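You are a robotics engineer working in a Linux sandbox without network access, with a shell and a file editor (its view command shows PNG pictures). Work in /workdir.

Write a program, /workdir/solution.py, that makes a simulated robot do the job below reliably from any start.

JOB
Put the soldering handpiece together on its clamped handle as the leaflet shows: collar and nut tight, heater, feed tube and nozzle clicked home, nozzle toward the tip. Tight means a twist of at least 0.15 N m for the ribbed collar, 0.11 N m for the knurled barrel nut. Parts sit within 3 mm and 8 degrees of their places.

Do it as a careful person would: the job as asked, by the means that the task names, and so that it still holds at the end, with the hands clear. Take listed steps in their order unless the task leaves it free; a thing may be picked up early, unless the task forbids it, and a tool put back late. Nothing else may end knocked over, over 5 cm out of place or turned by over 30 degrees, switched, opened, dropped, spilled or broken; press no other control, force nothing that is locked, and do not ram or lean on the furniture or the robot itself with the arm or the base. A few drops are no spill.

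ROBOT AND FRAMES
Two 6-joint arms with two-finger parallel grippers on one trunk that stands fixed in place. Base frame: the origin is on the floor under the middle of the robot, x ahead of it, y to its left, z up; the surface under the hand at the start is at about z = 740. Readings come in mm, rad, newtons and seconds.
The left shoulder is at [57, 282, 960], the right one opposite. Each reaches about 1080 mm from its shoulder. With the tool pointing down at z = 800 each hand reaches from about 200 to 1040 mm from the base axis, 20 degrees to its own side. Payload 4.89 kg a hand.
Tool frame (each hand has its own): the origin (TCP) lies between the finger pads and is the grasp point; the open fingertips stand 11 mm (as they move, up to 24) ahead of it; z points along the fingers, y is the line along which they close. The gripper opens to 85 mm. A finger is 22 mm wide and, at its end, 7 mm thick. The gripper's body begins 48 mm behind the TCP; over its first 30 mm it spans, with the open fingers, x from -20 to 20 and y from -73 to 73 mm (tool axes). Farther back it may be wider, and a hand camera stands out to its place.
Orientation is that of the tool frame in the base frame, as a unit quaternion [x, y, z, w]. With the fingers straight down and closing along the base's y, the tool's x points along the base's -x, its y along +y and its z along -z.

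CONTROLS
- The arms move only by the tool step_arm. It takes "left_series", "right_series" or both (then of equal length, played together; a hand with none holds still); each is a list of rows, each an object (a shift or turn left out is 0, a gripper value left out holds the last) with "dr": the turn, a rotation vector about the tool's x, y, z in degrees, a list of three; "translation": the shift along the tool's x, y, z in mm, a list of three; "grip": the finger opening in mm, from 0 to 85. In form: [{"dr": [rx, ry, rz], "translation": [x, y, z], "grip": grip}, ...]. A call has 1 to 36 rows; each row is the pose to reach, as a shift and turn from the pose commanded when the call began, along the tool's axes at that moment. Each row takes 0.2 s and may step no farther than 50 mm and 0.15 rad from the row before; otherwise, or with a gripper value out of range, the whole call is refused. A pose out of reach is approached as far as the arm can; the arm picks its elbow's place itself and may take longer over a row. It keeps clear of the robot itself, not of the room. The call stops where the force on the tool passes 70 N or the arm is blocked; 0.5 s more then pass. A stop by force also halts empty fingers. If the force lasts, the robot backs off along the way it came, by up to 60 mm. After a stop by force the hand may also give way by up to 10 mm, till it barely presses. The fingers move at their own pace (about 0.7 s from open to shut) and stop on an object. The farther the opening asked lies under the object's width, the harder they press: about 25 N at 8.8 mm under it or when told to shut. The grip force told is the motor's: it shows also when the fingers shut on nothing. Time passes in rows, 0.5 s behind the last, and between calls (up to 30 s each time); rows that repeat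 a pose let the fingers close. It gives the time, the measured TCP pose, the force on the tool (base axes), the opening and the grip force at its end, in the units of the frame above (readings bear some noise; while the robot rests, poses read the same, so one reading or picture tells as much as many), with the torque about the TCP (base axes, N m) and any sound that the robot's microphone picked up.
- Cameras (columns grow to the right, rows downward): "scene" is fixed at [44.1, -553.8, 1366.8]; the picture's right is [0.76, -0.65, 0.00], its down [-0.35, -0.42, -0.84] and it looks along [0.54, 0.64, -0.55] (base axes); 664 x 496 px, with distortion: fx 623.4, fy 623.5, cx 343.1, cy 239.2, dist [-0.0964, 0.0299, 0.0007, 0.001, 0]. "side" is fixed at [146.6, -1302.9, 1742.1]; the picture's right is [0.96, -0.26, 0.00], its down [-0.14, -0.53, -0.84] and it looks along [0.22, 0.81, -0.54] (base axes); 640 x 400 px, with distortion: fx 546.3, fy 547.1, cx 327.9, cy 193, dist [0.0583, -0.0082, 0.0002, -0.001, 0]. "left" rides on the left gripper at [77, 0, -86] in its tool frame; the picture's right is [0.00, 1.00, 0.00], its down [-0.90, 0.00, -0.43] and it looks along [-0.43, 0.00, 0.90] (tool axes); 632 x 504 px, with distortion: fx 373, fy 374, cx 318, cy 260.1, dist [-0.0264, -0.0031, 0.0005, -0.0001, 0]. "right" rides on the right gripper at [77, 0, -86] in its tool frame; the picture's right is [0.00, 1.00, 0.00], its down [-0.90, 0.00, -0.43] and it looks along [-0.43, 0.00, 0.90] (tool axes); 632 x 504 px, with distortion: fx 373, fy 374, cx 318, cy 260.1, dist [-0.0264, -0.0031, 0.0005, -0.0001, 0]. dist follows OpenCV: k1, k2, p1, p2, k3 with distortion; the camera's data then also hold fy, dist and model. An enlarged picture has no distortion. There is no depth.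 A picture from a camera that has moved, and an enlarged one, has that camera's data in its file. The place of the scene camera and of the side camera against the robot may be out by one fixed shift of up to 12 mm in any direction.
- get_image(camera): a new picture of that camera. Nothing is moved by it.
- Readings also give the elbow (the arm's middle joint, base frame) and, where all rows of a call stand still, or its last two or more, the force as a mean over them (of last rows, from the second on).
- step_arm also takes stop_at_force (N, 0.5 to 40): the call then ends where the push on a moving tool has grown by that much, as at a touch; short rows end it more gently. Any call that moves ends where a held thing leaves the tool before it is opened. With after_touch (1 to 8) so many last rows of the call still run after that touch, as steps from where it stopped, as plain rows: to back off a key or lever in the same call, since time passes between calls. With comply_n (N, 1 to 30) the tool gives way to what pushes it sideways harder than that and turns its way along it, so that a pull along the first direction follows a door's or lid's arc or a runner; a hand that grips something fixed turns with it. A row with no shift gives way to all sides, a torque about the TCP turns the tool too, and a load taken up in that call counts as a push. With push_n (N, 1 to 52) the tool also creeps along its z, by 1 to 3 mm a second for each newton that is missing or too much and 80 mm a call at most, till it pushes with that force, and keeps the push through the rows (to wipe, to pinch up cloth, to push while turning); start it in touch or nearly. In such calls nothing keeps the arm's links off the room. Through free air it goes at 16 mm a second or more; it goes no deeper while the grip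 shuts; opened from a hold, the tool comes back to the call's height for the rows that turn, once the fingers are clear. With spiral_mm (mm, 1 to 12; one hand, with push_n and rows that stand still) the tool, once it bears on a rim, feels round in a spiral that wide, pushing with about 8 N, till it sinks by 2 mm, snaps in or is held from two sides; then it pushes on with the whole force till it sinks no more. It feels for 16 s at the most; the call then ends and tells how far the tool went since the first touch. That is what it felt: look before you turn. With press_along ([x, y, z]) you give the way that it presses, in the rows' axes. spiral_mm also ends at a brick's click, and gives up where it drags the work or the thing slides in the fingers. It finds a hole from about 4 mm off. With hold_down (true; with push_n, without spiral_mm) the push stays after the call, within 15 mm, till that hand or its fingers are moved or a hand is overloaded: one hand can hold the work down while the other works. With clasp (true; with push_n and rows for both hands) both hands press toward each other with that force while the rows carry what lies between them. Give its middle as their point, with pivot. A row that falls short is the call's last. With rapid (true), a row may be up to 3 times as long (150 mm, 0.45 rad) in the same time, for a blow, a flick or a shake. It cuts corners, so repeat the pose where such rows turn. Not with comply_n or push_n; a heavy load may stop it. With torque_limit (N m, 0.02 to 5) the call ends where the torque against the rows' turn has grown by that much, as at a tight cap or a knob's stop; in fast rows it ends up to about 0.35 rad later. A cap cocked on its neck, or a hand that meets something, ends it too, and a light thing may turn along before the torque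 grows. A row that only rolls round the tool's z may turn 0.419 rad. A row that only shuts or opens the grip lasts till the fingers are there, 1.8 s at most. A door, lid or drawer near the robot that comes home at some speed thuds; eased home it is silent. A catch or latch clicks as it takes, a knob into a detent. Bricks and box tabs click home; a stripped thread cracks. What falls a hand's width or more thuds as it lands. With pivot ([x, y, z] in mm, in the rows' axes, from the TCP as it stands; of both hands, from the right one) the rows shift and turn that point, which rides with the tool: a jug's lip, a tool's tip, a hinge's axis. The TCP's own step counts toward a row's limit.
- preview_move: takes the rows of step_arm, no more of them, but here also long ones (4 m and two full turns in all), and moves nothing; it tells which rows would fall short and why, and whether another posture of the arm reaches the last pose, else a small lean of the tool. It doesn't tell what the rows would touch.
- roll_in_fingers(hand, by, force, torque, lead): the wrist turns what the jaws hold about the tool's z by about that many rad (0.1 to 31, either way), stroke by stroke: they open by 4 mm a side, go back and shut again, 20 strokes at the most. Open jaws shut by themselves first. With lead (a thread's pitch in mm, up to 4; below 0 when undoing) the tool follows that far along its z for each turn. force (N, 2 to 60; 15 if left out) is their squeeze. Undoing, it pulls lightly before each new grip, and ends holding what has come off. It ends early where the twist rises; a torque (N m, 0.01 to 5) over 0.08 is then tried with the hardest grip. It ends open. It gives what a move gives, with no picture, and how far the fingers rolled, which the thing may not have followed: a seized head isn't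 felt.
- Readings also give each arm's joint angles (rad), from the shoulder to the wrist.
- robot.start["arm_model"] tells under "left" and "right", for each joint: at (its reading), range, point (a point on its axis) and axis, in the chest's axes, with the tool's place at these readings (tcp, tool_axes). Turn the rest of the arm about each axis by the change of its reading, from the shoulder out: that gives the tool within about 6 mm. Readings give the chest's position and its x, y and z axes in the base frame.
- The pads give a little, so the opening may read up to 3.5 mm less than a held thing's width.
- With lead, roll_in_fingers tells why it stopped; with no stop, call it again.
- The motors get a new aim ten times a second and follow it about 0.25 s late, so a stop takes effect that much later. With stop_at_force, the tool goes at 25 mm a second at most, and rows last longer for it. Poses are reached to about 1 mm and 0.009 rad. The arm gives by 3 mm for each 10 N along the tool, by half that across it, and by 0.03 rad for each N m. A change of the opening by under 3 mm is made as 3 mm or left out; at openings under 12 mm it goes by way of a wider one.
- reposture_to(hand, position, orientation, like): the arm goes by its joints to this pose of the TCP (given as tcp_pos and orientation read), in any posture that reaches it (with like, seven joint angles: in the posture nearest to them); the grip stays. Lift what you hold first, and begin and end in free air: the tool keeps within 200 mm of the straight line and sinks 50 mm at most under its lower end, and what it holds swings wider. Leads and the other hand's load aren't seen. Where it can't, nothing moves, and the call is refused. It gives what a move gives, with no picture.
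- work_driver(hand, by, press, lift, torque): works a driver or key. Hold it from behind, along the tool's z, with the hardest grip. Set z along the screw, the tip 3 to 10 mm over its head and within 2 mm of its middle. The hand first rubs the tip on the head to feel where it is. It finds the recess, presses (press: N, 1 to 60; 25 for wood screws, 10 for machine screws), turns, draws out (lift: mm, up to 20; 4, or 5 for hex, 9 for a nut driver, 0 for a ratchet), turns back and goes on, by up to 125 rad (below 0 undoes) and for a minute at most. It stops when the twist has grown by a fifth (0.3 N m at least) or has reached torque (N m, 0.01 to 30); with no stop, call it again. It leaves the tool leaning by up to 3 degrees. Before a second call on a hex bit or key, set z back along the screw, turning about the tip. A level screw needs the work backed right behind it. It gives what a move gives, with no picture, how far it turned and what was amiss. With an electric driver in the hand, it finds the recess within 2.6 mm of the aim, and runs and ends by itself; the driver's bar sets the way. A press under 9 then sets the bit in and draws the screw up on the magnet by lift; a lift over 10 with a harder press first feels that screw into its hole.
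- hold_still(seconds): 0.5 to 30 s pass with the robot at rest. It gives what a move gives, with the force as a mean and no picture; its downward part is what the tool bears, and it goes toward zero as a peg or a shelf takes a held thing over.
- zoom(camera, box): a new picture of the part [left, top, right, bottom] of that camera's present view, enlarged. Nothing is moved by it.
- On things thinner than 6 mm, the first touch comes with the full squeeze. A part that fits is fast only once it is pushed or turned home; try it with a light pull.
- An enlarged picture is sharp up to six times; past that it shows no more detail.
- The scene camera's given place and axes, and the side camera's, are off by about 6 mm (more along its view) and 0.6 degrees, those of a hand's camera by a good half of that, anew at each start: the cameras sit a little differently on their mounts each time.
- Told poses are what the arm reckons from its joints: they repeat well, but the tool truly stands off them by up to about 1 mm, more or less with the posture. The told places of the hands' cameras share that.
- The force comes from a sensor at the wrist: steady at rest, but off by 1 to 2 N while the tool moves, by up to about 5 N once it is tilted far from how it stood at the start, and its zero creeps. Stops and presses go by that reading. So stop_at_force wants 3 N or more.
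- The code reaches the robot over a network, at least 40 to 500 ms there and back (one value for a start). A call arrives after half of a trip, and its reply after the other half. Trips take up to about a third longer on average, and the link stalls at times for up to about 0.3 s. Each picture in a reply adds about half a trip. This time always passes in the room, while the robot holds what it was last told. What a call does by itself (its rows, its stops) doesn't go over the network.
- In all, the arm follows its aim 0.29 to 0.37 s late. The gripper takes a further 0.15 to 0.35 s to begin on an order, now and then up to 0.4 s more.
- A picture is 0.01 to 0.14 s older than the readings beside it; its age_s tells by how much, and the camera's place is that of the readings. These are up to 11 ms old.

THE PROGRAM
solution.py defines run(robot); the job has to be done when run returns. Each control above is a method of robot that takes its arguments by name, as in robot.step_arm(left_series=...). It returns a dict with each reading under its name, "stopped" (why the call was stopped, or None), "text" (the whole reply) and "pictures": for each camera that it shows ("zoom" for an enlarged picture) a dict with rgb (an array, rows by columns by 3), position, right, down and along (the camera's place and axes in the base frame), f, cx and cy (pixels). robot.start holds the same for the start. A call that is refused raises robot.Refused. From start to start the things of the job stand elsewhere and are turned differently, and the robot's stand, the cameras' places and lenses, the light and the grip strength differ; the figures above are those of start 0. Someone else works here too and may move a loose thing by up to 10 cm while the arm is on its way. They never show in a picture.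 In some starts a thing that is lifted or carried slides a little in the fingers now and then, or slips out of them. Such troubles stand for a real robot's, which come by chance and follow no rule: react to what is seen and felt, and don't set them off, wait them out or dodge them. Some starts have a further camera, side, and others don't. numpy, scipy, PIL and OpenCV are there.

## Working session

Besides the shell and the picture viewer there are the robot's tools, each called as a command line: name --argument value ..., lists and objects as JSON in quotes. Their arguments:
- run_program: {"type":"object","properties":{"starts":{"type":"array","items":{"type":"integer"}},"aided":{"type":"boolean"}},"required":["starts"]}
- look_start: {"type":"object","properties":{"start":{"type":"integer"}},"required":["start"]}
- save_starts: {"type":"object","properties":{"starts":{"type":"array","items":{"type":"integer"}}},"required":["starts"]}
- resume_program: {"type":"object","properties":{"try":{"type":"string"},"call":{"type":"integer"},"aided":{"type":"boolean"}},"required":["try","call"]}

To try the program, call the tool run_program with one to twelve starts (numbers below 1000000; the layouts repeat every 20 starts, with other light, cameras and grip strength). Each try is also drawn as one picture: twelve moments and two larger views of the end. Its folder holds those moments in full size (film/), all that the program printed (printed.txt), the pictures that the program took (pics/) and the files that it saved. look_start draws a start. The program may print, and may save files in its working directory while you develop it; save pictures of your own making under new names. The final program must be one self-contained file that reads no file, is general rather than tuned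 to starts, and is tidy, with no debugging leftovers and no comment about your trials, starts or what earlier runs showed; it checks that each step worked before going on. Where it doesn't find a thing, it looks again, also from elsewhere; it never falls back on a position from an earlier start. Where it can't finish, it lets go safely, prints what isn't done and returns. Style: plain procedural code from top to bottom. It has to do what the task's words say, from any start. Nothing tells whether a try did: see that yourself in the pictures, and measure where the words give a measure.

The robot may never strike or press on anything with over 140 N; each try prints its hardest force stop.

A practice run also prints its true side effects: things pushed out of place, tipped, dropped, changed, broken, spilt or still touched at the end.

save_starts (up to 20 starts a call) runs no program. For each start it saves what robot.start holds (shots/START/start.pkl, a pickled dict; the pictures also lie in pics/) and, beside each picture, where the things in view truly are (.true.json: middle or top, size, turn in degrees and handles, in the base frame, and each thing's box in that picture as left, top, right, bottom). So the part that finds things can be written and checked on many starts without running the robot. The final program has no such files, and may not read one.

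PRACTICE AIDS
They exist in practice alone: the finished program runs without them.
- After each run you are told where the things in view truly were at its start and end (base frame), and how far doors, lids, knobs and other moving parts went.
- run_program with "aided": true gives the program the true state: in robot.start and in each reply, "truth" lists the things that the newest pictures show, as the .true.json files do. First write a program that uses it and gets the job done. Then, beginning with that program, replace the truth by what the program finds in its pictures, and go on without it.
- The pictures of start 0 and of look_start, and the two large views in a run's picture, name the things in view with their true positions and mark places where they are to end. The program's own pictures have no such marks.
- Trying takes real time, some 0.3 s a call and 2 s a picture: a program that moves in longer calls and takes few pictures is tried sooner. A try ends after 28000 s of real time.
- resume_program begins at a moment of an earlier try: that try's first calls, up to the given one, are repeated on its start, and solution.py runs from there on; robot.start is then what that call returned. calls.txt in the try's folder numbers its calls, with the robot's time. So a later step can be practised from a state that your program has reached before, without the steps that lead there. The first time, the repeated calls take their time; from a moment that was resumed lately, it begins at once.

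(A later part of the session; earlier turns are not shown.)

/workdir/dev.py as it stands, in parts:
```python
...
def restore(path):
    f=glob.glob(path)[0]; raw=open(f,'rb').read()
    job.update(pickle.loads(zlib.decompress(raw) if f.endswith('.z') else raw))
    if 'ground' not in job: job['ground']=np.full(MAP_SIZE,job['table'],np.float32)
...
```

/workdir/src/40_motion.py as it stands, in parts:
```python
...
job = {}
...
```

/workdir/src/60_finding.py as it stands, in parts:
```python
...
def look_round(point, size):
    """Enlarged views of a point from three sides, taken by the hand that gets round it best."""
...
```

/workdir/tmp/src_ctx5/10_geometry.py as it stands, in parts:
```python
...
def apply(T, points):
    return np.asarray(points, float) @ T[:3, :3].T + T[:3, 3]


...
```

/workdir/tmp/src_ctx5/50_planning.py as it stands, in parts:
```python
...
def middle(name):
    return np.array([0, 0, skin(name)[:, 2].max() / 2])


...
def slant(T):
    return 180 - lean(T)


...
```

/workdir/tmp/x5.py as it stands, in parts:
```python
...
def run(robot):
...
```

run_program --starts '[60,64,65,66,67,69,70,71,73,74,75,88]' --aided true

```text
start 60: the program crashed; ended at 0 s after 0 calls; force stops 0; side effects: none; picture: runs/019_start60/film.png
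truly, at the start (base frame, mm): feed bracket middle [477.0, -17.0, 744.0], turned 106.0 degrees; brass spacer middle [559.0, -130.0, 747.0], turned -82.0 degrees; soldering tip middle [550.0, 240.0, 776.0], turned 90.0 degrees; steel barrel middle [590.0, 185.0, 773.0], turned -31.0 degrees; ceramic heater middle [610.0, 240.0, 787.0], turned -90.0 degrees; ribbed collar middle [633.0, -17.0, 753.0], turned -8.0 degrees; knurled barrel nut middle [418.0, -128.0, 747.0], turned -124.0 degrees; feed tube middle [625.0, -100.0, 780.0], turned -90.0 degrees; bent nozzle middle [616.0, -160.0, 772.0], turned 0.0 degrees; orange-banded potentiometer middle [529.0, -313.0, 761.0], turned -90.0 degrees; blue-banded potentiometer middle [529.0, -359.0, 761.0], turned -90.0 degrees; orange-sleeved lead middle [637.0, -313.0, 760.0]; blue-sleeved lead middle [637.0, -359.0, 760.0]; purple-banded potentiometer middle [529.0, -405.0, 761.0], turned -90.0 degrees; purple-sleeved lead middle [637.0, -405.0, 760.0]; red-banded potentiometer middle [529.0, -451.0, 761.0], turned -90.0 degrees
truly, at the end (base frame, mm): feed bracket middle [477.0, -17.0, 744.0], turned 106.0 degrees; brass spacer middle [559.0, -130.0, 747.0], turned -82.0 degrees; soldering tip middle [550.0, 240.0, 776.0], turned 90.0 degrees; steel barrel middle [590.0, 185.0, 773.0], turned -31.0 degrees; ceramic heater middle [610.0, 240.0, 787.0], turned -90.0 degrees; ribbed collar middle [633.0, -17.0, 753.0], turned -8.0 degrees; knurled barrel nut middle [418.0, -128.0, 747.0], turned -124.0 degrees; feed tube middle [625.0, -100.0, 780.0], turned -90.0 degrees; bent nozzle middle [616.0, -160.0, 772.0], turned 0.0 degrees; orange-banded potentiometer middle [529.0, -313.0, 761.0], turned -90.0 degrees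; blue-banded potentiometer middle [529.0, -359.0, 761.0], turned -90.0 degrees; orange-sleeved lead middle [637.0, -313.0, 760.0]; blue-sleeved lead middle [637.0, -359.0, 760.0]; purple-banded potentiometer middle [529.0, -405.0, 761.0], turned -90.0 degrees; purple-sleeved lead middle [637.0, -405.0, 760.0]; red-banded potentiometer middle [529.0, -451.0, 761.0], turned -90.0 degrees
Traceback (most recent call last):
  File "solution.py", line 1488, in run
    get_bearings()
    ^^^^^^^^^^^^
NameError: name 'get_bearings' is not defined

start 64: the program crashed; ended at 0 s after 0 calls; force stops 0; side effects: none; picture: runs/019_start64/film.png
truly, at the start (base frame, mm): feed bracket middle [679.0, 53.0, 744.0], turned 54.0 degrees; brass spacer middle [666.0, -7.0, 747.0], turned 19.0 degrees; soldering tip middle [550.0, 240.0, 776.0], turned 90.0 degrees; steel barrel middle [673.0, 313.0, 765.0], turned 140.0 degrees; ceramic heater middle [610.0, 240.0, 787.0], turned -90.0 degrees; ribbed collar middle [670.0, 116.0, 753.0], turned -105.0 degrees; knurled barrel nut middle [622.0, 36.0, 747.0], turned -172.0 degrees; feed tube middle [625.0, -100.0, 780.0], turned -90.0 degrees; bent nozzle middle [616.0, -160.0, 772.0], turned 0.0 degrees; orange-banded potentiometer middle [529.0, -313.0, 761.0], turned -90.0 degrees; orange-sleeved lead middle [637.0, -313.0, 760.0]; leaflet middle [852.0, -76.0, 873.0], turned -95.0 degrees; blue-banded potentiometer middle [529.0, -359.0, 761.0], turned -90.0 degrees; blue-sleeved lead middle [637.0, -359.0, 760.0]; three-way plug middle [740.0, -317.0, 745.0], turned -90.0 degrees; purple-banded potentiometer middle [529.0, -405.0, 761.0], turned -90.0 degrees
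truly, at the end (base frame, mm): feed bracket middle [679.0, 53.0, 744.0], turned 54.0 degrees; brass spacer middle [666.0, -7.0, 747.0], turned 19.0 degrees; soldering tip middle [550.0, 240.0, 776.0], turned 90.0 degrees; steel barrel middle [673.0, 313.0, 765.0], turned 140.0 degrees; ceramic heater middle [610.0, 240.0, 787.0], turned -90.0 degrees; ribbed collar middle [670.0, 116.0, 753.0], turned -105.0 degrees; knurled barrel nut middle [622.0, 36.0, 747.0], turned -172.0 degrees; feed tube middle [625.0, -100.0, 780.0], turned -90.0 degrees; bent nozzle middle [616.0, -160.0, 772.0], turned 0.0 degrees; orange-banded potentiometer middle [529.0, -313.0, 761.0], turned -90.0 degrees; orange-sleeved lead middle [637.0, -313.0, 760.0]; leaflet middle [852.0, -76.0, 873.0], turned -95.0 degrees; blue-banded potentiometer middle [529.0, -359.0, 761.0], turned -90.0 degrees; blue-sleeved lead middle [637.0, -359.0, 760.0]; three-way plug middle [740.0, -317.0, 745.0], turned -90.0 degrees; purple-banded potentiometer middle [529.0, -405.0, 761.0], turned -90.0 degrees
Traceback (most recent call last):
  File "solution.py", line 1488, in run
    get_bearings()
    ^^^^^^^^^^^^
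NameError: name 'get_bearings' is not defined

start 65: the program crashed; ended at 0 s after 0 calls; force stops 0; side effects: none; picture: runs/019_start65/film.png
truly, at the start (base frame, mm): feed bracket middle [761.0, -233.0, 744.0], turned 144.0 degrees; brass spacer middle [437.0, 183.0, 747.0], turned 98.0 degrees; soldering tip middle [600.0, 240.0, 776.0], turned 90.0 degrees; steel barrel middle [426.0, -35.0, 765.0], turned -154.0 degrees; ceramic heater middle [660.0, 240.0, 787.0], turned -90.0 degrees; ribbed collar middle [672.0, 74.0, 753.0], turned 163.0 degrees; knurled barrel nut middle [430.0, -224.0, 747.0], turned 116.0 degrees; feed tube middle [675.0, -100.0, 780.0], turned -90.0 degrees; bent nozzle middle [666.0, -160.0, 772.0], turned 0.0 degrees; orange-banded potentiometer middle [579.0, -313.0, 761.0], turned -90.0 degrees; orange-sleeved lead middle [687.0, -313.0, 760.0]; blue-banded potentiometer middle [579.0, -359.0, 761.0], turned -90.0 degrees; blue-sleeved lead middle [687.0, -359.0, 760.0]; purple-banded potentiometer middle [579.0, -405.0, 761.0], turned -90.0 degrees; purple-sleeved lead middle [687.0, -405.0, 760.0]; red-banded potentiometer middle [579.0, -451.0, 761.0], turned -90.0 degrees
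truly, at the end (base frame, mm): feed bracket middle [761.0, -233.0, 744.0], turned 144.0 degrees; brass spacer middle [437.0, 183.0, 747.0], turned 98.0 degrees; soldering tip middle [600.0, 240.0, 776.0], turned 90.0 degrees; steel barrel middle [426.0, -35.0, 765.0], turned -154.0 degrees; ceramic heater middle [660.0, 240.0, 787.0], turned -90.0 degrees; ribbed collar middle [672.0, 74.0, 753.0], turned 163.0 degrees; knurled barrel nut middle [430.0, -224.0, 747.0], turned 116.0 degrees; feed tube middle [675.0, -100.0, 780.0], turned -90.0 degrees; bent nozzle middle [666.0, -160.0, 772.0], turned 0.0 degrees; orange-banded potentiometer middle [579.0, -313.0, 761.0], turned -90.0 degrees; orange-sleeved lead middle [687.0, -313.0, 760.0]; blue-banded potentiometer middle [579.0, -359.0, 761.0], turned -90.0 degrees; blue-sleeved lead middle [687.0, -359.0, 760.0]; purple-banded potentiometer middle [579.0, -405.0, 761.0], turned -90.0 degrees; purple-sleeved lead middle [687.0, -405.0, 760.0]; red-banded potentiometer middle [579.0, -451.0, 761.0], turned -90.0 degrees
Traceback (most recent call last):
  File "solution.py", line 1488, in run
    get_bearings()
    ^^^^^^^^^^^^
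NameError: name 'get_bearings' is not defined

start 66: the program crashed; ended at 0 s after 0 calls; force stops 0; side effects: none; picture: runs/019_start66/film.png
truly, at the start (base frame, mm): feed bracket middle [676.0, 73.0, 744.0], turned 97.0 degrees; brass spacer middle [423.0, -73.0, 747.0], turned 48.0 degrees; soldering tip middle [550.0, 240.0, 776.0], turned 90.0 degrees; steel barrel middle [709.0, 131.0, 765.0], turned -118.0 degrees; ceramic heater middle [610.0, 240.0, 787.0], turned -90.0 degrees; ribbed collar middle [366.0, 0.0, 753.0], turned -105.0 degrees; knurled barrel nut middle [638.0, -244.0, 747.0], turned -106.0 degrees; feed tube middle [625.0, -100.0, 780.0], turned -90.0 degrees; bent nozzle middle [616.0, -160.0, 772.0], turned 0.0 degrees; orange-banded potentiometer middle [529.0, -313.0, 761.0], turned -90.0 degrees; orange-sleeved lead middle [637.0, -313.0, 760.0]; blue-banded potentiometer middle [529.0, -359.0, 761.0], turned -90.0 degrees; blue-sleeved lead middle [637.0, -359.0, 760.0]; purple-banded potentiometer middle [529.0, -405.0, 761.0], turned -90.0 degrees; purple-sleeved lead middle [637.0, -405.0, 760.0]; red-banded potentiometer middle [529.0, -451.0, 761.0], turned -90.0 degrees
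truly, at the end (base frame, mm): feed bracket middle [676.0, 73.0, 744.0], turned 97.0 degrees; brass spacer middle [423.0, -73.0, 747.0], turned 48.0 degrees; soldering tip middle [550.0, 240.0, 776.0], turned 90.0 degrees; steel barrel middle [709.0, 131.0, 765.0], turned -118.0 degrees; ceramic heater middle [610.0, 240.0, 787.0], turned -90.0 degrees; ribbed collar middle [366.0, 0.0, 753.0], turned -105.0 degrees; knurled barrel nut middle [638.0, -244.0, 747.0], turned -106.0 degrees; feed tube middle [625.0, -100.0, 780.0], turned -90.0 degrees; bent nozzle middle [616.0, -160.0, 772.0], turned 0.0 degrees; orange-banded potentiometer middle [529.0, -313.0, 761.0], turned -90.0 degrees; orange-sleeved lead middle [637.0, -313.0, 760.0]; blue-banded potentiometer middle [529.0, -359.0, 761.0], turned -90.0 degrees; blue-sleeved lead middle [637.0, -359.0, 760.0]; purple-banded potentiometer middle [529.0, -405.0, 761.0], turned -90.0 degrees; purple-sleeved lead middle [637.0, -405.0, 760.0]; red-banded potentiometer middle [529.0, -451.0, 761.0], turned -90.0 degrees
Traceback (most recent call last):
  File "solution.py", line 1488, in run
    get_bearings()
    ^^^^^^^^^^^^
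NameError: name 'get_bearings' is not defined

start 67: the program crashed; ended at 0 s after 0 calls; force stops 0; side effects: none; picture: runs/019_start67/film.png
truly, at the start (base frame, mm): feed bracket middle [654.0, 9.0, 744.0], turned 171.0 degrees; brass spacer middle [462.0, 161.0, 747.0], turned -26.0 degrees; soldering tip middle [550.0, 240.0, 776.0], turned 90.0 degrees; steel barrel middle [337.0, -26.0, 765.0], turned -162.0 degrees; ceramic heater middle [610.0, 240.0, 787.0], turned -90.0 degrees; ribbed collar middle [568.0, -58.0, 753.0], turned 38.0 degrees; knurled barrel nut middle [681.0, 85.0, 747.0], turned -147.0 degrees; feed tube middle [625.0, -100.0, 780.0], turned -90.0 degrees; bent nozzle middle [616.0, -160.0, 772.0], turned 0.0 degrees; orange-banded potentiometer middle [529.0, -313.0, 761.0], turned -90.0 degrees; orange-sleeved lead middle [637.0, -313.0, 760.0]; blue-banded potentiometer middle [529.0, -359.0, 761.0], turned -90.0 degrees; leaflet middle [833.0, 88.0, 873.0], turned -93.0 degrees
truly, at the end (base frame, mm): feed bracket middle [654.0, 9.0, 744.0], turned 171.0 degrees; brass spacer middle [462.0, 161.0, 747.0], turned -26.0 degrees; soldering tip middle [550.0, 240.0, 776.0], turned 90.0 degrees; steel barrel middle [337.0, -26.0, 765.0], turned -162.0 degrees; ceramic heater middle [610.0, 240.0, 787.0], turned -90.0 degrees; ribbed collar middle [568.0, -58.0, 753.0], turned 38.0 degrees; knurled barrel nut middle [681.0, 85.0, 747.0], turned -147.0 degrees; feed tube middle [625.0, -100.0, 780.0], turned -90.0 degrees; bent nozzle middle [616.0, -160.0, 772.0], turned 0.0 degrees; orange-banded potentiometer middle [529.0, -313.0, 761.0], turned -90.0 degrees; orange-sleeved lead middle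 [637.0, -313.0, 760.0]; blue-banded potentiometer middle [529.0, -359.0, 761.0], turned -90.0 degrees; leaflet middle [833.0, 88.0, 873.0], turned -93.0 degrees
Traceback (most recent call last):
  File "solution.py", line 1488, in run
    get_bearings()
    ^^^^^^^^^^^^
NameError: name 'get_bearings' is not defined

start 69: the program crashed; ended at 0 s after 0 calls; force stops 0; side effects: none; picture: runs/019_start69/film.png
truly, at the start (base frame, mm): feed bracket middle [556.0, -209.0, 744.0], turned -29.0 degrees; brass spacer middle [496.0, -51.0, 747.0], turned 45.0 degrees; soldering tip middle [550.0, 240.0, 776.0], turned 90.0 degrees; steel barrel middle [430.0, -52.0, 765.0], turned 5.0 degrees; ceramic heater middle [610.0, 240.0, 787.0], turned -90.0 degrees; ribbed collar middle [641.0, 108.0, 753.0], turned -56.0 degrees; knurled barrel nut middle [487.0, -140.0, 747.0], turned -14.0 degrees; feed tube middle [625.0, -100.0, 780.0], turned -90.0 degrees; bent nozzle middle [616.0, -160.0, 772.0], turned 0.0 degrees; orange-banded potentiometer middle [529.0, -313.0, 761.0], turned -90.0 degrees; blue-banded potentiometer middle [529.0, -359.0, 761.0], turned -90.0 degrees; orange-sleeved lead middle [637.0, -313.0, 760.0]; blue-sleeved lead middle [637.0, -359.0, 760.0]; purple-banded potentiometer middle [529.0, -405.0, 761.0], turned -90.0 degrees; purple-sleeved lead middle [637.0, -405.0, 760.0]; red-banded potentiometer middle [529.0, -451.0, 761.0], turned -90.0 degrees
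truly, at the end (base frame, mm): feed bracket middle [556.0, -209.0, 744.0], turned -29.0 degrees; brass spacer middle [496.0, -51.0, 747.0], turned 45.0 degrees; soldering tip middle [550.0, 240.0, 776.0], turned 90.0 degrees; steel barrel middle [430.0, -52.0, 765.0], turned 5.0 degrees; ceramic heater middle [610.0, 240.0, 787.0], turned -90.0 degrees; ribbed collar middle [641.0, 108.0, 753.0], turned -56.0 degrees; knurled barrel nut middle [487.0, -140.0, 747.0], turned -14.0 degrees; feed tube middle [625.0, -100.0, 780.0], turned -90.0 degrees; bent nozzle middle [616.0, -160.0, 772.0], turned 0.0 degrees; orange-banded potentiometer middle [529.0, -313.0, 761.0], turned -90.0 degrees; blue-banded potentiometer middle [529.0, -359.0, 761.0], turned -90.0 degrees; orange-sleeved lead middle [637.0, -313.0, 760.0]; blue-sleeved lead middle [637.0, -359.0, 760.0]; purple-banded potentiometer middle [529.0, -405.0, 761.0], turned -90.0 degrees; purple-sleeved lead middle [637.0, -405.0, 760.0]; red-banded potentiometer middle [529.0, -451.0, 761.0], turned -90.0 degrees
Traceback (most recent call last):
  File "solution.py", line 1488, in run
    get_bearings()
    ^^^^^^^^^^^^
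NameError: name 'get_bearings' is not defined

start 70: the program crashed; ended at 0 s after 0 calls; force stops 0; side effects: none; picture: runs/019_start70/film.png
truly, at the start (base frame, mm): feed bracket middle [499.0, -9.0, 744.0], turned 114.0 degrees; brass spacer middle [529.0, 359.0, 747.0], turned -151.0 degrees; soldering tip middle [650.0, 340.0, 776.0], turned 90.0 degrees; steel barrel middle [756.0, 178.0, 765.0], turned -76.0 degrees; ceramic heater middle [710.0, 340.0, 787.0], turned -90.0 degrees; ribbed collar middle [786.0, 73.0, 753.0], turned -43.0 degrees; knurled barrel nut middle [549.0, 168.0, 747.0], turned 82.0 degrees; feed tube middle [725.0, 0.0, 780.0], turned -90.0 degrees; bent nozzle middle [716.0, -60.0, 772.0], turned 0.0 degrees; orange-banded potentiometer middle [629.0, -213.0, 761.0], turned -90.0 degrees; blue-banded potentiometer middle [629.0, -259.0, 761.0], turned -90.0 degrees; purple-banded potentiometer middle [629.0, -305.0, 761.0], turned -90.0 degrees; orange-sleeved lead middle [737.0, -213.0, 760.0]; blue-sleeved lead middle [737.0, -259.0, 760.0]; red-banded potentiometer middle [629.0, -351.0, 761.0], turned -90.0 degrees; purple-sleeved lead middle [737.0, -305.0, 760.0]
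truly, at the end (base frame, mm): feed bracket middle [499.0, -9.0, 744.0], turned 114.0 degrees; brass spacer middle [529.0, 359.0, 747.0], turned -151.0 degrees; soldering tip middle [650.0, 340.0, 776.0], turned 90.0 degrees; steel barrel middle [756.0, 178.0, 765.0], turned -76.0 degrees; ceramic heater middle [710.0, 340.0, 787.0], turned -90.0 degrees; ribbed collar middle [786.0, 73.0, 753.0], turned -43.0 degrees; knurled barrel nut middle [549.0, 168.0, 747.0], turned 82.0 degrees; feed tube middle [725.0, 0.0, 780.0], turned -90.0 degrees; bent nozzle middle [716.0, -60.0, 772.0], turned 0.0 degrees; orange-banded potentiometer middle [629.0, -213.0, 761.0], turned -90.0 degrees; blue-banded potentiometer middle [629.0, -259.0, 761.0], turned -90.0 degrees; purple-banded potentiometer middle [629.0, -305.0, 761.0], turned -90.0 degrees; orange-sleeved lead middle [737.0, -213.0, 760.0]; blue-sleeved lead middle [737.0, -259.0, 760.0]; red-banded potentiometer middle [629.0, -351.0, 761.0], turned -90.0 degrees; purple-sleeved lead middle [737.0, -305.0, 760.0]
Traceback (most recent call last):
  File "solution.py", line 1488, in run
    get_bearings()
    ^^^^^^^^^^^^
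NameError: name 'get_bearings' is not defined

start 71: the program crashed; ended at 0 s after 0 calls; force stops 0; side effects: none; picture: runs/019_start71/film.png
truly, at the start (base frame, mm): feed bracket middle [529.0, -138.0, 744.0], turned -57.0 degrees; brass spacer middle [776.0, 250.0, 747.0], turned -90.0 degrees; soldering tip middle [650.0, 290.0, 776.0], turned 90.0 degrees; steel barrel middle [642.0, -69.0, 765.0], turned 69.0 degrees; ceramic heater middle [710.0, 290.0, 787.0], turned -90.0 degrees; ribbed collar middle [819.0, -1.0, 753.0], turned 43.0 degrees; knurled barrel nut middle [575.0, 119.0, 747.0], turned -46.0 degrees; feed tube middle [725.0, -50.0, 780.0], turned -90.0 degrees; bent nozzle middle [716.0, -110.0, 772.0], turned 0.0 degrees; orange-banded potentiometer middle [629.0, -263.0, 761.0], turned -90.0 degrees; blue-banded potentiometer middle [629.0, -309.0, 761.0], turned -90.0 degrees; orange-sleeved lead middle [737.0, -263.0, 760.0]; purple-banded potentiometer middle [629.0, -355.0, 761.0], turned -90.0 degrees; tub of rivets middle [971.0, 459.0, 769.0], turned -77.0 degrees
truly, at the end (base frame, mm): feed bracket middle [529.0, -138.0, 744.0], turned -57.0 degrees; brass spacer middle [776.0, 250.0, 747.0], turned -90.0 degrees; soldering tip middle [650.0, 290.0, 776.0], turned 90.0 degrees; steel barrel middle [642.0, -69.0, 765.0], turned 69.0 degrees; ceramic heater middle [710.0, 290.0, 787.0], turned -90.0 degrees; ribbed collar middle [819.0, -1.0, 753.0], turned 43.0 degrees; knurled barrel nut middle [575.0, 119.0, 747.0], turned -46.0 degrees; feed tube middle [725.0, -50.0, 780.0], turned -90.0 degrees; bent nozzle middle [716.0, -110.0, 772.0], turned 0.0 degrees; orange-banded potentiometer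 middle [629.0, -263.0, 761.0], turned -90.0 degrees; blue-banded potentiometer middle [629.0, -309.0, 761.0], turned -90.0 degrees; orange-sleeved lead middle [737.0, -263.0, 760.0]; purple-banded potentiometer middle [629.0, -355.0, 761.0], turned -90.0 degrees; tub of rivets middle [971.0, 459.0, 769.0], turned -77.0 degrees
Traceback (most recent call last):
  File "solution.py", line 1488, in run
    get_bearings()
    ^^^^^^^^^^^^
NameError: name 'get_bearings' is not defined

start 73: the program crashed; ended at 0 s after 0 calls; force stops 0; side effects: none; picture: runs/019_start73/film.png
truly, at the start (base frame, mm): feed bracket middle [689.0, 36.0, 744.0], turned 124.0 degrees; brass spacer middle [411.0, -28.0, 747.0], turned 52.0 degrees; soldering tip middle [550.0, 240.0, 776.0], turned 90.0 degrees; steel barrel middle [513.0, -67.0, 765.0], turned -5.0 degrees; ceramic heater middle [610.0, 240.0, 787.0], turned -90.0 degrees; ribbed collar middle [684.0, -20.0, 753.0], turned 78.0 degrees; knurled barrel nut middle [550.0, -155.0, 747.0], turned 63.0 degrees; feed tube middle [625.0, -100.0, 780.0], turned -90.0 degrees; bent nozzle middle [616.0, -160.0, 772.0], turned 0.0 degrees; orange-banded potentiometer middle [529.0, -313.0, 761.0], turned -90.0 degrees; orange-sleeved lead middle [637.0, -313.0, 760.0]; blue-banded potentiometer middle [529.0, -359.0, 761.0], turned -90.0 degrees; blue-sleeved lead middle [637.0, -359.0, 760.0]; purple-banded potentiometer middle [529.0, -405.0, 761.0], turned -90.0 degrees; purple-sleeved lead middle [637.0, -405.0, 760.0]; red-banded potentiometer middle [529.0, -451.0, 761.0], turned -90.0 degrees
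truly, at the end (base frame, mm): feed bracket middle [689.0, 36.0, 744.0], turned 124.0 degrees; brass spacer middle [411.0, -28.0, 747.0], turned 52.0 degrees; soldering tip middle [550.0, 240.0, 776.0], turned 90.0 degrees; steel barrel middle [513.0, -67.0, 765.0], turned -5.0 degrees; ceramic heater middle [610.0, 240.0, 787.0], turned -90.0 degrees; ribbed collar middle [684.0, -20.0, 753.0], turned 78.0 degrees; knurled barrel nut middle [550.0, -155.0, 747.0], turned 63.0 degrees; feed tube middle [625.0, -100.0, 780.0], turned -90.0 degrees; bent nozzle middle [616.0, -160.0, 772.0], turned 0.0 degrees; orange-banded potentiometer middle [529.0, -313.0, 761.0], turned -90.0 degrees; orange-sleeved lead middle [637.0, -313.0, 760.0]; blue-banded potentiometer middle [529.0, -359.0, 761.0], turned -90.0 degrees; blue-sleeved lead middle [637.0, -359.0, 760.0]; purple-banded potentiometer middle [529.0, -405.0, 761.0], turned -90.0 degrees; purple-sleeved lead middle [637.0, -405.0, 760.0]; red-banded potentiometer middle [529.0, -451.0, 761.0], turned -90.0 degrees
Traceback (most recent call last):
  File "solution.py", line 1488, in run
    get_bearings()
    ^^^^^^^^^^^^
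NameError: name 'get_bearings' is not defined

start 74: the program crashed; ended at 0 s after 0 calls; force stops 0; side effects: none; picture: runs/019_start74/film.png
truly, at the start (base frame, mm): feed bracket middle [667.0, -32.0, 744.0], turned 36.0 degrees; brass spacer middle [455.0, 329.0, 747.0], turned -78.0 degrees; soldering tip middle [550.0, 240.0, 776.0], turned 90.0 degrees; steel barrel middle [719.0, 315.0, 765.0], turned -45.0 degrees; ceramic heater middle [610.0, 240.0, 787.0], turned -90.0 degrees; ribbed collar middle [329.0, -25.0, 753.0], turned 131.0 degrees; knurled barrel nut middle [489.0, -51.0, 747.0], turned 86.0 degrees; feed tube middle [625.0, -100.0, 780.0], turned -90.0 degrees; bent nozzle middle [616.0, -160.0, 772.0], turned 0.0 degrees; tub of rivets middle [871.0, 409.0, 769.0], turned -77.0 degrees; orange-banded potentiometer middle [529.0, -313.0, 761.0], turned -90.0 degrees; tub of springs middle [875.0, 477.0, 769.0], turned -90.0 degrees; blue-banded potentiometer middle [529.0, -359.0, 761.0], turned -90.0 degrees; orange-sleeved lead middle [637.0, -313.0, 760.0]; tub of washers middle [871.0, 545.0, 769.0], turned -103.0 degrees; blue-sleeved lead middle [637.0, -359.0, 760.0]
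truly, at the end (base frame, mm): feed bracket middle [667.0, -32.0, 744.0], turned 36.0 degrees; brass spacer middle [455.0, 329.0, 747.0], turned -78.0 degrees; soldering tip middle [550.0, 240.0, 776.0], turned 90.0 degrees; steel barrel middle [719.0, 315.0, 765.0], turned -45.0 degrees; ceramic heater middle [610.0, 240.0, 787.0], turned -90.0 degrees; ribbed collar middle [329.0, -25.0, 753.0], turned 131.0 degrees; knurled barrel nut middle [489.0, -51.0, 747.0], turned 86.0 degrees; feed tube middle [625.0, -100.0, 780.0], turned -90.0 degrees; bent nozzle middle [616.0, -160.0, 772.0], turned 0.0 degrees; tub of rivets middle [871.0, 409.0, 769.0], turned -77.0 degrees; orange-banded potentiometer middle [529.0, -313.0, 761.0], turned -90.0 degrees; tub of springs middle [875.0, 477.0, 769.0], turned -90.0 degrees; blue-banded potentiometer middle [529.0, -359.0, 761.0], turned -90.0 degrees; orange-sleeved lead middle [637.0, -313.0, 760.0]; tub of washers middle [871.0, 545.0, 769.0], turned -103.0 degrees; blue-sleeved lead middle [637.0, -359.0, 760.0]
Traceback (most recent call last):
  File "solution.py", line 1488, in run
    get_bearings()
    ^^^^^^^^^^^^
NameError: name 'get_bearings' is not defined

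start 75: the program crashed; ended at 0 s after 0 calls; force stops 0; side effects: none; picture: runs/019_start75/film.png
truly, at the start (base frame, mm): feed bracket middle [331.0, 65.0, 744.0], turned -78.0 degrees; brass spacer middle [503.0, -146.0, 747.0], turned 137.0 degrees; soldering tip middle [550.0, 240.0, 776.0], turned 90.0 degrees; steel barrel middle [636.0, -43.0, 765.0], turned 159.0 degrees; ceramic heater middle [610.0, 240.0, 787.0], turned -90.0 degrees; ribbed collar middle [705.0, -222.0, 753.0], turned -74.0 degrees; knurled barrel nut middle [385.0, -142.0, 747.0], turned 102.0 degrees; feed tube middle [625.0, -100.0, 780.0], turned -90.0 degrees; bent nozzle middle [616.0, -160.0, 772.0], turned 0.0 degrees; orange-sleeved lead middle [637.0, -313.0, 760.0]; orange-banded potentiometer middle [529.0, -313.0, 761.0], turned -90.0 degrees; blue-sleeved lead middle [637.0, -359.0, 760.0]; blue-banded potentiometer middle [529.0, -359.0, 761.0], turned -90.0 degrees; purple-sleeved lead middle [637.0, -405.0, 760.0]; three-way plug middle [740.0, -317.0, 745.0], turned -90.0 degrees; purple-banded potentiometer middle [529.0, -405.0, 761.0], turned -90.0 degrees
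truly, at the end (base frame, mm): feed bracket middle [331.0, 65.0, 744.0], turned -78.0 degrees; brass spacer middle [503.0, -146.0, 747.0], turned 137.0 degrees; soldering tip middle [550.0, 240.0, 776.0], turned 90.0 degrees; steel barrel middle [636.0, -43.0, 765.0], turned 159.0 degrees; ceramic heater middle [610.0, 240.0, 787.0], turned -90.0 degrees; ribbed collar middle [705.0, -222.0, 753.0], turned -74.0 degrees; knurled barrel nut middle [385.0, -142.0, 747.0], turned 102.0 degrees; feed tube middle [625.0, -100.0, 780.0], turned -90.0 degrees; bent nozzle middle [616.0, -160.0, 772.0], turned 0.0 degrees; orange-sleeved lead middle [637.0, -313.0, 760.0]; orange-banded potentiometer middle [529.0, -313.0, 761.0], turned -90.0 degrees; blue-sleeved lead middle [637.0, -359.0, 760.0]; blue-banded potentiometer middle [529.0, -359.0, 761.0], turned -90.0 degrees; purple-sleeved lead middle [637.0, -405.0, 760.0]; three-way plug middle [740.0, -317.0, 745.0], turned -90.0 degrees; purple-banded potentiometer middle [529.0, -405.0, 761.0], turned -90.0 degrees
Traceback (most recent call last):
  File "solution.py", line 1488, in run
    get_bearings()
    ^^^^^^^^^^^^
NameError: name 'get_bearings' is not defined

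start 88: the program crashed; ended at 0 s after 0 calls; force stops 0; side effects: none; picture: runs/019_start88/film.png
truly, at the start (base frame, mm): feed bracket middle [546.0, -38.0, 744.0], turned 129.0 degrees; brass spacer middle [570.0, -99.0, 747.0], turned 131.0 degrees; soldering tip middle [600.0, 340.0, 776.0], turned 90.0 degrees; steel barrel middle [638.0, 215.0, 751.0], turned -4.0 degrees; ceramic heater middle [660.0, 340.0, 787.0], turned -90.0 degrees; ribbed collar middle [710.0, 84.0, 753.0], turned -63.0 degrees; knurled barrel nut middle [443.0, 154.0, 747.0], turned -144.0 degrees; feed tube middle [675.0, 0.0, 780.0], turned -90.0 degrees; bent nozzle middle [666.0, -60.0, 772.0], turned 0.0 degrees; orange-banded potentiometer middle [579.0, -213.0, 761.0], turned -90.0 degrees; orange-sleeved lead middle [687.0, -213.0, 760.0]; blue-banded potentiometer middle [579.0, -259.0, 761.0], turned -90.0 degrees; blue-sleeved lead middle [687.0, -259.0, 760.0]; purple-banded potentiometer middle [579.0, -305.0, 761.0], turned -90.0 degrees; purple-sleeved lead middle [687.0, -305.0, 760.0]; three-way plug middle [790.0, -217.0, 745.0], turned -90.0 degrees
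truly, at the end (base frame, mm): feed bracket middle [546.0, -38.0, 744.0], turned 129.0 degrees; brass spacer middle [570.0, -99.0, 747.0], turned 131.0 degrees; soldering tip middle [600.0, 340.0, 776.0], turned 90.0 degrees; steel barrel middle [638.0, 215.0, 751.0], turned -4.0 degrees; ceramic heater middle [660.0, 340.0, 787.0], turned -90.0 degrees; ribbed collar middle [710.0, 84.0, 753.0], turned -63.0 degrees; knurled barrel nut middle [443.0, 154.0, 747.0], turned -144.0 degrees; feed tube middle [675.0, 0.0, 780.0], turned -90.0 degrees; bent nozzle middle [666.0, -60.0, 772.0], turned 0.0 degrees; orange-banded potentiometer middle [579.0, -213.0, 761.0], turned -90.0 degrees; orange-sleeved lead middle [687.0, -213.0, 760.0]; blue-banded potentiometer middle [579.0, -259.0, 761.0], turned -90.0 degrees; blue-sleeved lead middle [687.0, -259.0, 760.0]; purple-banded potentiometer middle [579.0, -305.0, 761.0], turned -90.0 degrees; purple-sleeved lead middle [687.0, -305.0, 760.0]; three-way plug middle [790.0, -217.0, 745.0], turned -90.0 degrees
Traceback (most recent call last):
  File "solution.py", line 1488, in run
    get_bearings()
    ^^^^^^^^^^^^
NameError: name 'get_bearings' is not defined
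```

```bash
cd /workdir && cat build.py && cat tmp/lint.py && cat dev.py && cat py
```

```text
import glob,sys,re
final='final' in sys.argv
extra=[a for a in sys.argv[1:] if a.endswith('.py')]
files=sorted(glob.glob('/workdir/src/[0-8]*.py'))+(extra or sorted(glob.glob('/workdir/src/9*.py')))
out=''
for f in files:
    out+=open(f).read()
if final: out=''.join(l for l in out.splitlines(True) if not l.rstrip().endswith('#D'))
open('/workdir/solution.py','w').write(out)
compile(out,'solution.py','exec'); print(len(out.splitlines()),'lines')
import ast,builtins,sys,symtable
src=open('/workdir/solution.py').read(); t=symtable.symtable(src,'s','exec')
top={s.get_name() for s in t.get_symbols() if s.is_assigned() or s.is_imported() or s.is_namespace()}
used=set()
def walk(tb):
    for s in tb.get_symbols():
        if s.is_referenced() and (s.is_global() or tb is t):
            used.add(s.get_name())
            if s.get_name() not in top and not hasattr(builtins,s.get_name()): print('undefined',s.get_name(),'in',tb.get_name())
        if tb is not t and s.is_assigned() and not s.is_referenced() and not s.is_parameter() and s.get_name()!='_' and not any(s.get_name() in [x.get_name() for x in c.get_symbols()] for c in tb.get_children()): print('unused local',s.get_name(),'in',tb.get_name())
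    for c in tb.get_children(): walk(c)
walk(t); print('unused top:',top-used)
import glob,pickle,json,os
for f in sorted(glob.glob('/workdir/src/[0-8]*.py')): exec(compile(open(f).read(),f,'exec'))
np.set_printoptions(precision=2,suppress=True,linewidth=150)
def load(path):
    if os.path.exists(path+'.pkl'): d=pickle.load(open(path+'.pkl','rb'))
    else: d=json.load(open(path+'.json'))
    d['rgb']=cv2.imread(path+'.png')[...,::-1]
    return prepare(d)
def draw(view,items,gamma=.7,up=1):
    im=(255*(view['rgb'][...,::-1]/255.)**gamma).astype(np.uint8).copy()
    if up!=1: im=cv2.resize(im,None,fx=up,fy=up,interpolation=cv2.INTER_CUBIC)
    for k,it in enumerate(items):
        body,T=it[:2]; hid=it[2] if len(it)>2 else ()
        e=outline(body,T,hid); uv,_=edge_pixels(view,e,T)
        for u in uv[in_picture(view,uv)]: cv2.circle(im,tuple(np.round(((u+.5)*up-.5)*16).astype(int)),13,[(0,0,255),(255,0,255),(0,255,255),(255,255,0)][k%4],-1,cv2.LINE_AA,4)
    return im
def sheet(ims,out='tmp/m.png',cols=3,scale=1,rot=True):
    ims=[cv2.resize(i[::-1,::-1] if rot else i,None,fx=scale,fy=scale,interpolation=cv2.INTER_AREA) for i in ims]
    while len(ims)%cols: ims.append(ims[0]*0)
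    cv2.imwrite(out,np.vstack([np.hstack(ims[i:i+cols]) for i in range(0,len(ims),cols)]))
def section(view,T,rmax,z0,z1,s=12,gamma=.6):
    "image on the plane through the body's axis that faces the camera, with mm ticks"
    e=inv(T)[:3,3]; a=math.atan2(e[1],e[0])+math.pi/2
    r,z=np.meshgrid(np.arange(-rmax,rmax,1/s),np.arange(z1,z0,-1/s))
    P=np.stack([r*math.cos(a),r*math.sin(a),z],-1)
    im=sample(view['rgb'],pixels(view,apply(T,P)))[...,::-1]
    im=(255*(im/255.)**gamma).astype(np.uint8).copy()
    for zz in range(int(z0)+1,int(z1)):
        y=int(round((z1-zz)*s)); cv2.line(im,(0,y),(14 if zz%5==0 else 6,y),(0,0,255),1)
        if zz%5==0: cv2.putText(im,str(zz),(15,y+4),0,.4,(0,0,255),1)
    return im
def restore(path):
    f=glob.glob(path)[0]; raw=open(f,'rb').read()
    job.update(pickle.loads(zlib.decompress(raw) if f.endswith('.z') else raw))
    if 'ground' not in job: job['ground']=np.full(MAP_SIZE,job['table'],np.float32)
def loadv(run,n):
    "view number n of a run (matched to its picture by the camera data)"
    d=glob.glob(f'/workdir/runs/{run}*')[0] if '/' not in run else run
    m=pickle.load(open(f'{d}/v{n:03d}.pkl','rb'))
    fs=[f for f in sorted(glob.glob(f'{d}/pics/*.json')) if 'true' not in f]
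    hit=[f for f in fs for j in [json.load(open(f))] if np.allclose(j['position'],m['told'][:3,3],atol=.02) and abs(j['f']-m['f'])<.02 and np.allclose([j['cx'],j['cy']],m['centre'],atol=.02)]
    v=load(hit[0][:-5]); v['fingers']=gripper(85)[:7]; v.update(m); v['n']=n; return v
def raw_pic(f):
    d=json.load(open(f)); d['rgb']=cv2.imread(f[:-5]+'.png')[...,::-1]; return d
def pano(run,n):
    "rebuilds the panorama that ended with call n of a run"
    d=glob.glob(f'/workdir/runs/{run}*')[0]; m=pickle.load(open(f'{d}/v{n:03d}.pkl','rb'))
    fs=[f for f in sorted(glob.glob(f'{d}/pics/*.json'),key=lambda f:int(os.path.basename(f).split('_')[0])) if 'true' not in f]
    ks=[k for k,f in enumerate(fs) if 'zoom' not in f and k+9<len(fs) and all('zoom' in g for g in fs[k+1:k+10]) and np.allclose(json.load(open(f))['position'],m['told'][:3,3],atol=.02)]
    k=min(ks,key=lambda k:abs(int(os.path.basename(fs[k]).split('_')[0])-(n-9)))
    queue=[raw_pic(f) for f in fs[k:k+10]]; g=globals(); old=g['act'],g['keep']
    g['act']=lambda c,**a:{'pictures':{x:queue[0] for x in ('zoom','left','right')} if queue else None,'_':queue.pop(0)}
    g['keep']=lambda v:None
    job['read'][m['hand']+'_gripper_width']=85
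    v=panorama(m['hand']); g['act'],g['keep']=old; v['n']=n; return v
def panos(run):
    d=glob.glob(f'/workdir/runs/{run}*')[0]
    return [int(f[-7:-4]) for f in sorted(glob.glob(d+'/v*.pkl')) for m in [pickle.load(open(f,'rb'))] if abs(m['centre'][0]-950)<60 and 1000<m['f']<1250]
#!/bin/bash
cd /workdir; PYTHONPATH=$PYTHONPATH:/workdir exec python3 "$@"
```

```bash
cd /workdir && cat > build.py <<'E'
import glob,sys,re,subprocess
final='final' in sys.argv
extra=[a for a in sys.argv[1:] if a.endswith('.py')]
files=sorted(glob.glob('/workdir/src/[0-9]*.py'))+extra
out=''
for f in files:
    out+=open(f).read()
if final: out=''.join(l for l in out.splitlines(True) if not l.rstrip().endswith('#D'))
open('/workdir/solution.py','w').write(out)
compile(out,'solution.py','exec'); print(len(out.splitlines()),'lines')
print('\n'.join(l for l in subprocess.run(['python3','/workdir/tmp/lint.py'],capture_output=True,text=True).stdout.splitlines() if not l.startswith('unused local')))
E
sed -i 's#/workdir/src/\[0-8\]\*.py#/workdir/src/[0-9]*.py#' dev.py
python3 build.py tmp/x5.py; rm -rf runs/019_*
```

```text
1723 lines
unused top: {'run'}
```

```bash
cd /workdir && cat > tmp/t1.py <<'E'
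exec(open('/workdir/dev.py').read())
for run in ('018_start53','018_start68','018_start58'):
    restore(f'runs/{run}/s*_surveyed*')
    def travel(hand,T,**k): job['aim'][hand]=T; print('  travel',hand,T[:3,3],slant(T))
    look=lambda hand,p,s: hand
    for n in ('collar','tip','nozzle'):
        p=apply(job['things'][n],middle(n)); print(n,p,look_round(p,110))
E
./py tmp/t1.py 2>&1 | tail -40
```

```text
  travel left [ 415.79  164.36 1052.49] 9.599999999999966
  travel left [ 547.82   85.88 1052.49] 9.599999999999966
tip [549.77 239.46 777.06] ['left', 'left', 'left']
  travel left [ 400.    330.   1090.81] 0.0
  travel right [ 616.36   -5.35 1048.42] 9.599999999999966
  travel right [ 480.7  -223.58 1048.42] 9.599999999999966
  travel right [ 732.17 -276.42 1048.42] 9.599999999999966
nozzle [ 624.94 -161.96  772.71] ['right', 'right', 'right']
  travel left [ 400.    330.   1090.45] 0.0
  travel right [ 400.   -330.   1090.45] 0.0
  travel left [ 805.92  209.95 1034.09] 9.599999999999966
  travel left [ 569.65  157.27 1034.09] 9.599999999999966
  travel left [ 662.55  -66.27 1034.09] 9.600000000000023
collar [709.88  84.48 752.99] ['left', 'left', 'left']
  travel left [ 400.    330.   1090.45] 0.0
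  travel left [ 451.11  390.14 1057.81] 9.599999999999966
  travel left [ 482.45  235.28 1057.81] 9.599999999999966
  travel left [ 632.23  184.98 1057.81] 9.599999999999966
tip [600.89 339.85 776.7 ] ['left', 'left', 'left']
  travel left [ 400.    330.   1090.45] 0.0
  travel right [ 644.     92.86 1051.84] 9.599999999999966
  travel right [ 540.67 -140.02 1051.84] 9.599999999999966
  travel right [ 776.04 -176.99 1051.84] 9.599999999999966
nozzle [673.87 -59.75 772.35] ['right', 'right', 'right']
  travel left [ 400.    330.   1090.53] 0.0
  travel right [ 400.   -330.   1090.53] 0.0
  travel right [ 711.4   -22.58 1025.99] 9.599999999999966
  travel right [ 628.21 -239.89 1025.99] 9.599999999999966
  travel right [ 834.73 -298.9  1025.99] 9.599999999999966
collar [ 760.97 -166.13  753.11] ['right', 'right', 'right']
  travel right [ 400.   -330.   1090.53] 0.0
  travel left [ 517.53  373.15 1055.57] 9.599999999999966
  travel left [ 525.53  195.04 1055.57] 9.599999999999966
  travel left [ 669.2   135.74 1055.57] 9.599999999999966
tip [648.72 289.8  776.78] ['left', 'left', 'left']
  travel left [ 400.    330.   1090.53] 0.0
  travel right [ 687.92   37.24 1045.3 ] 9.599999999999966
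  travel right [ 586.4  -172.14 1045.3 ] 9.600000000000023
  travel right [ 810.23 -235.75 1045.3 ] 9.599999999999966
nozzle [ 725.01 -110.04  772.43] ['right', 'right', 'right']
```

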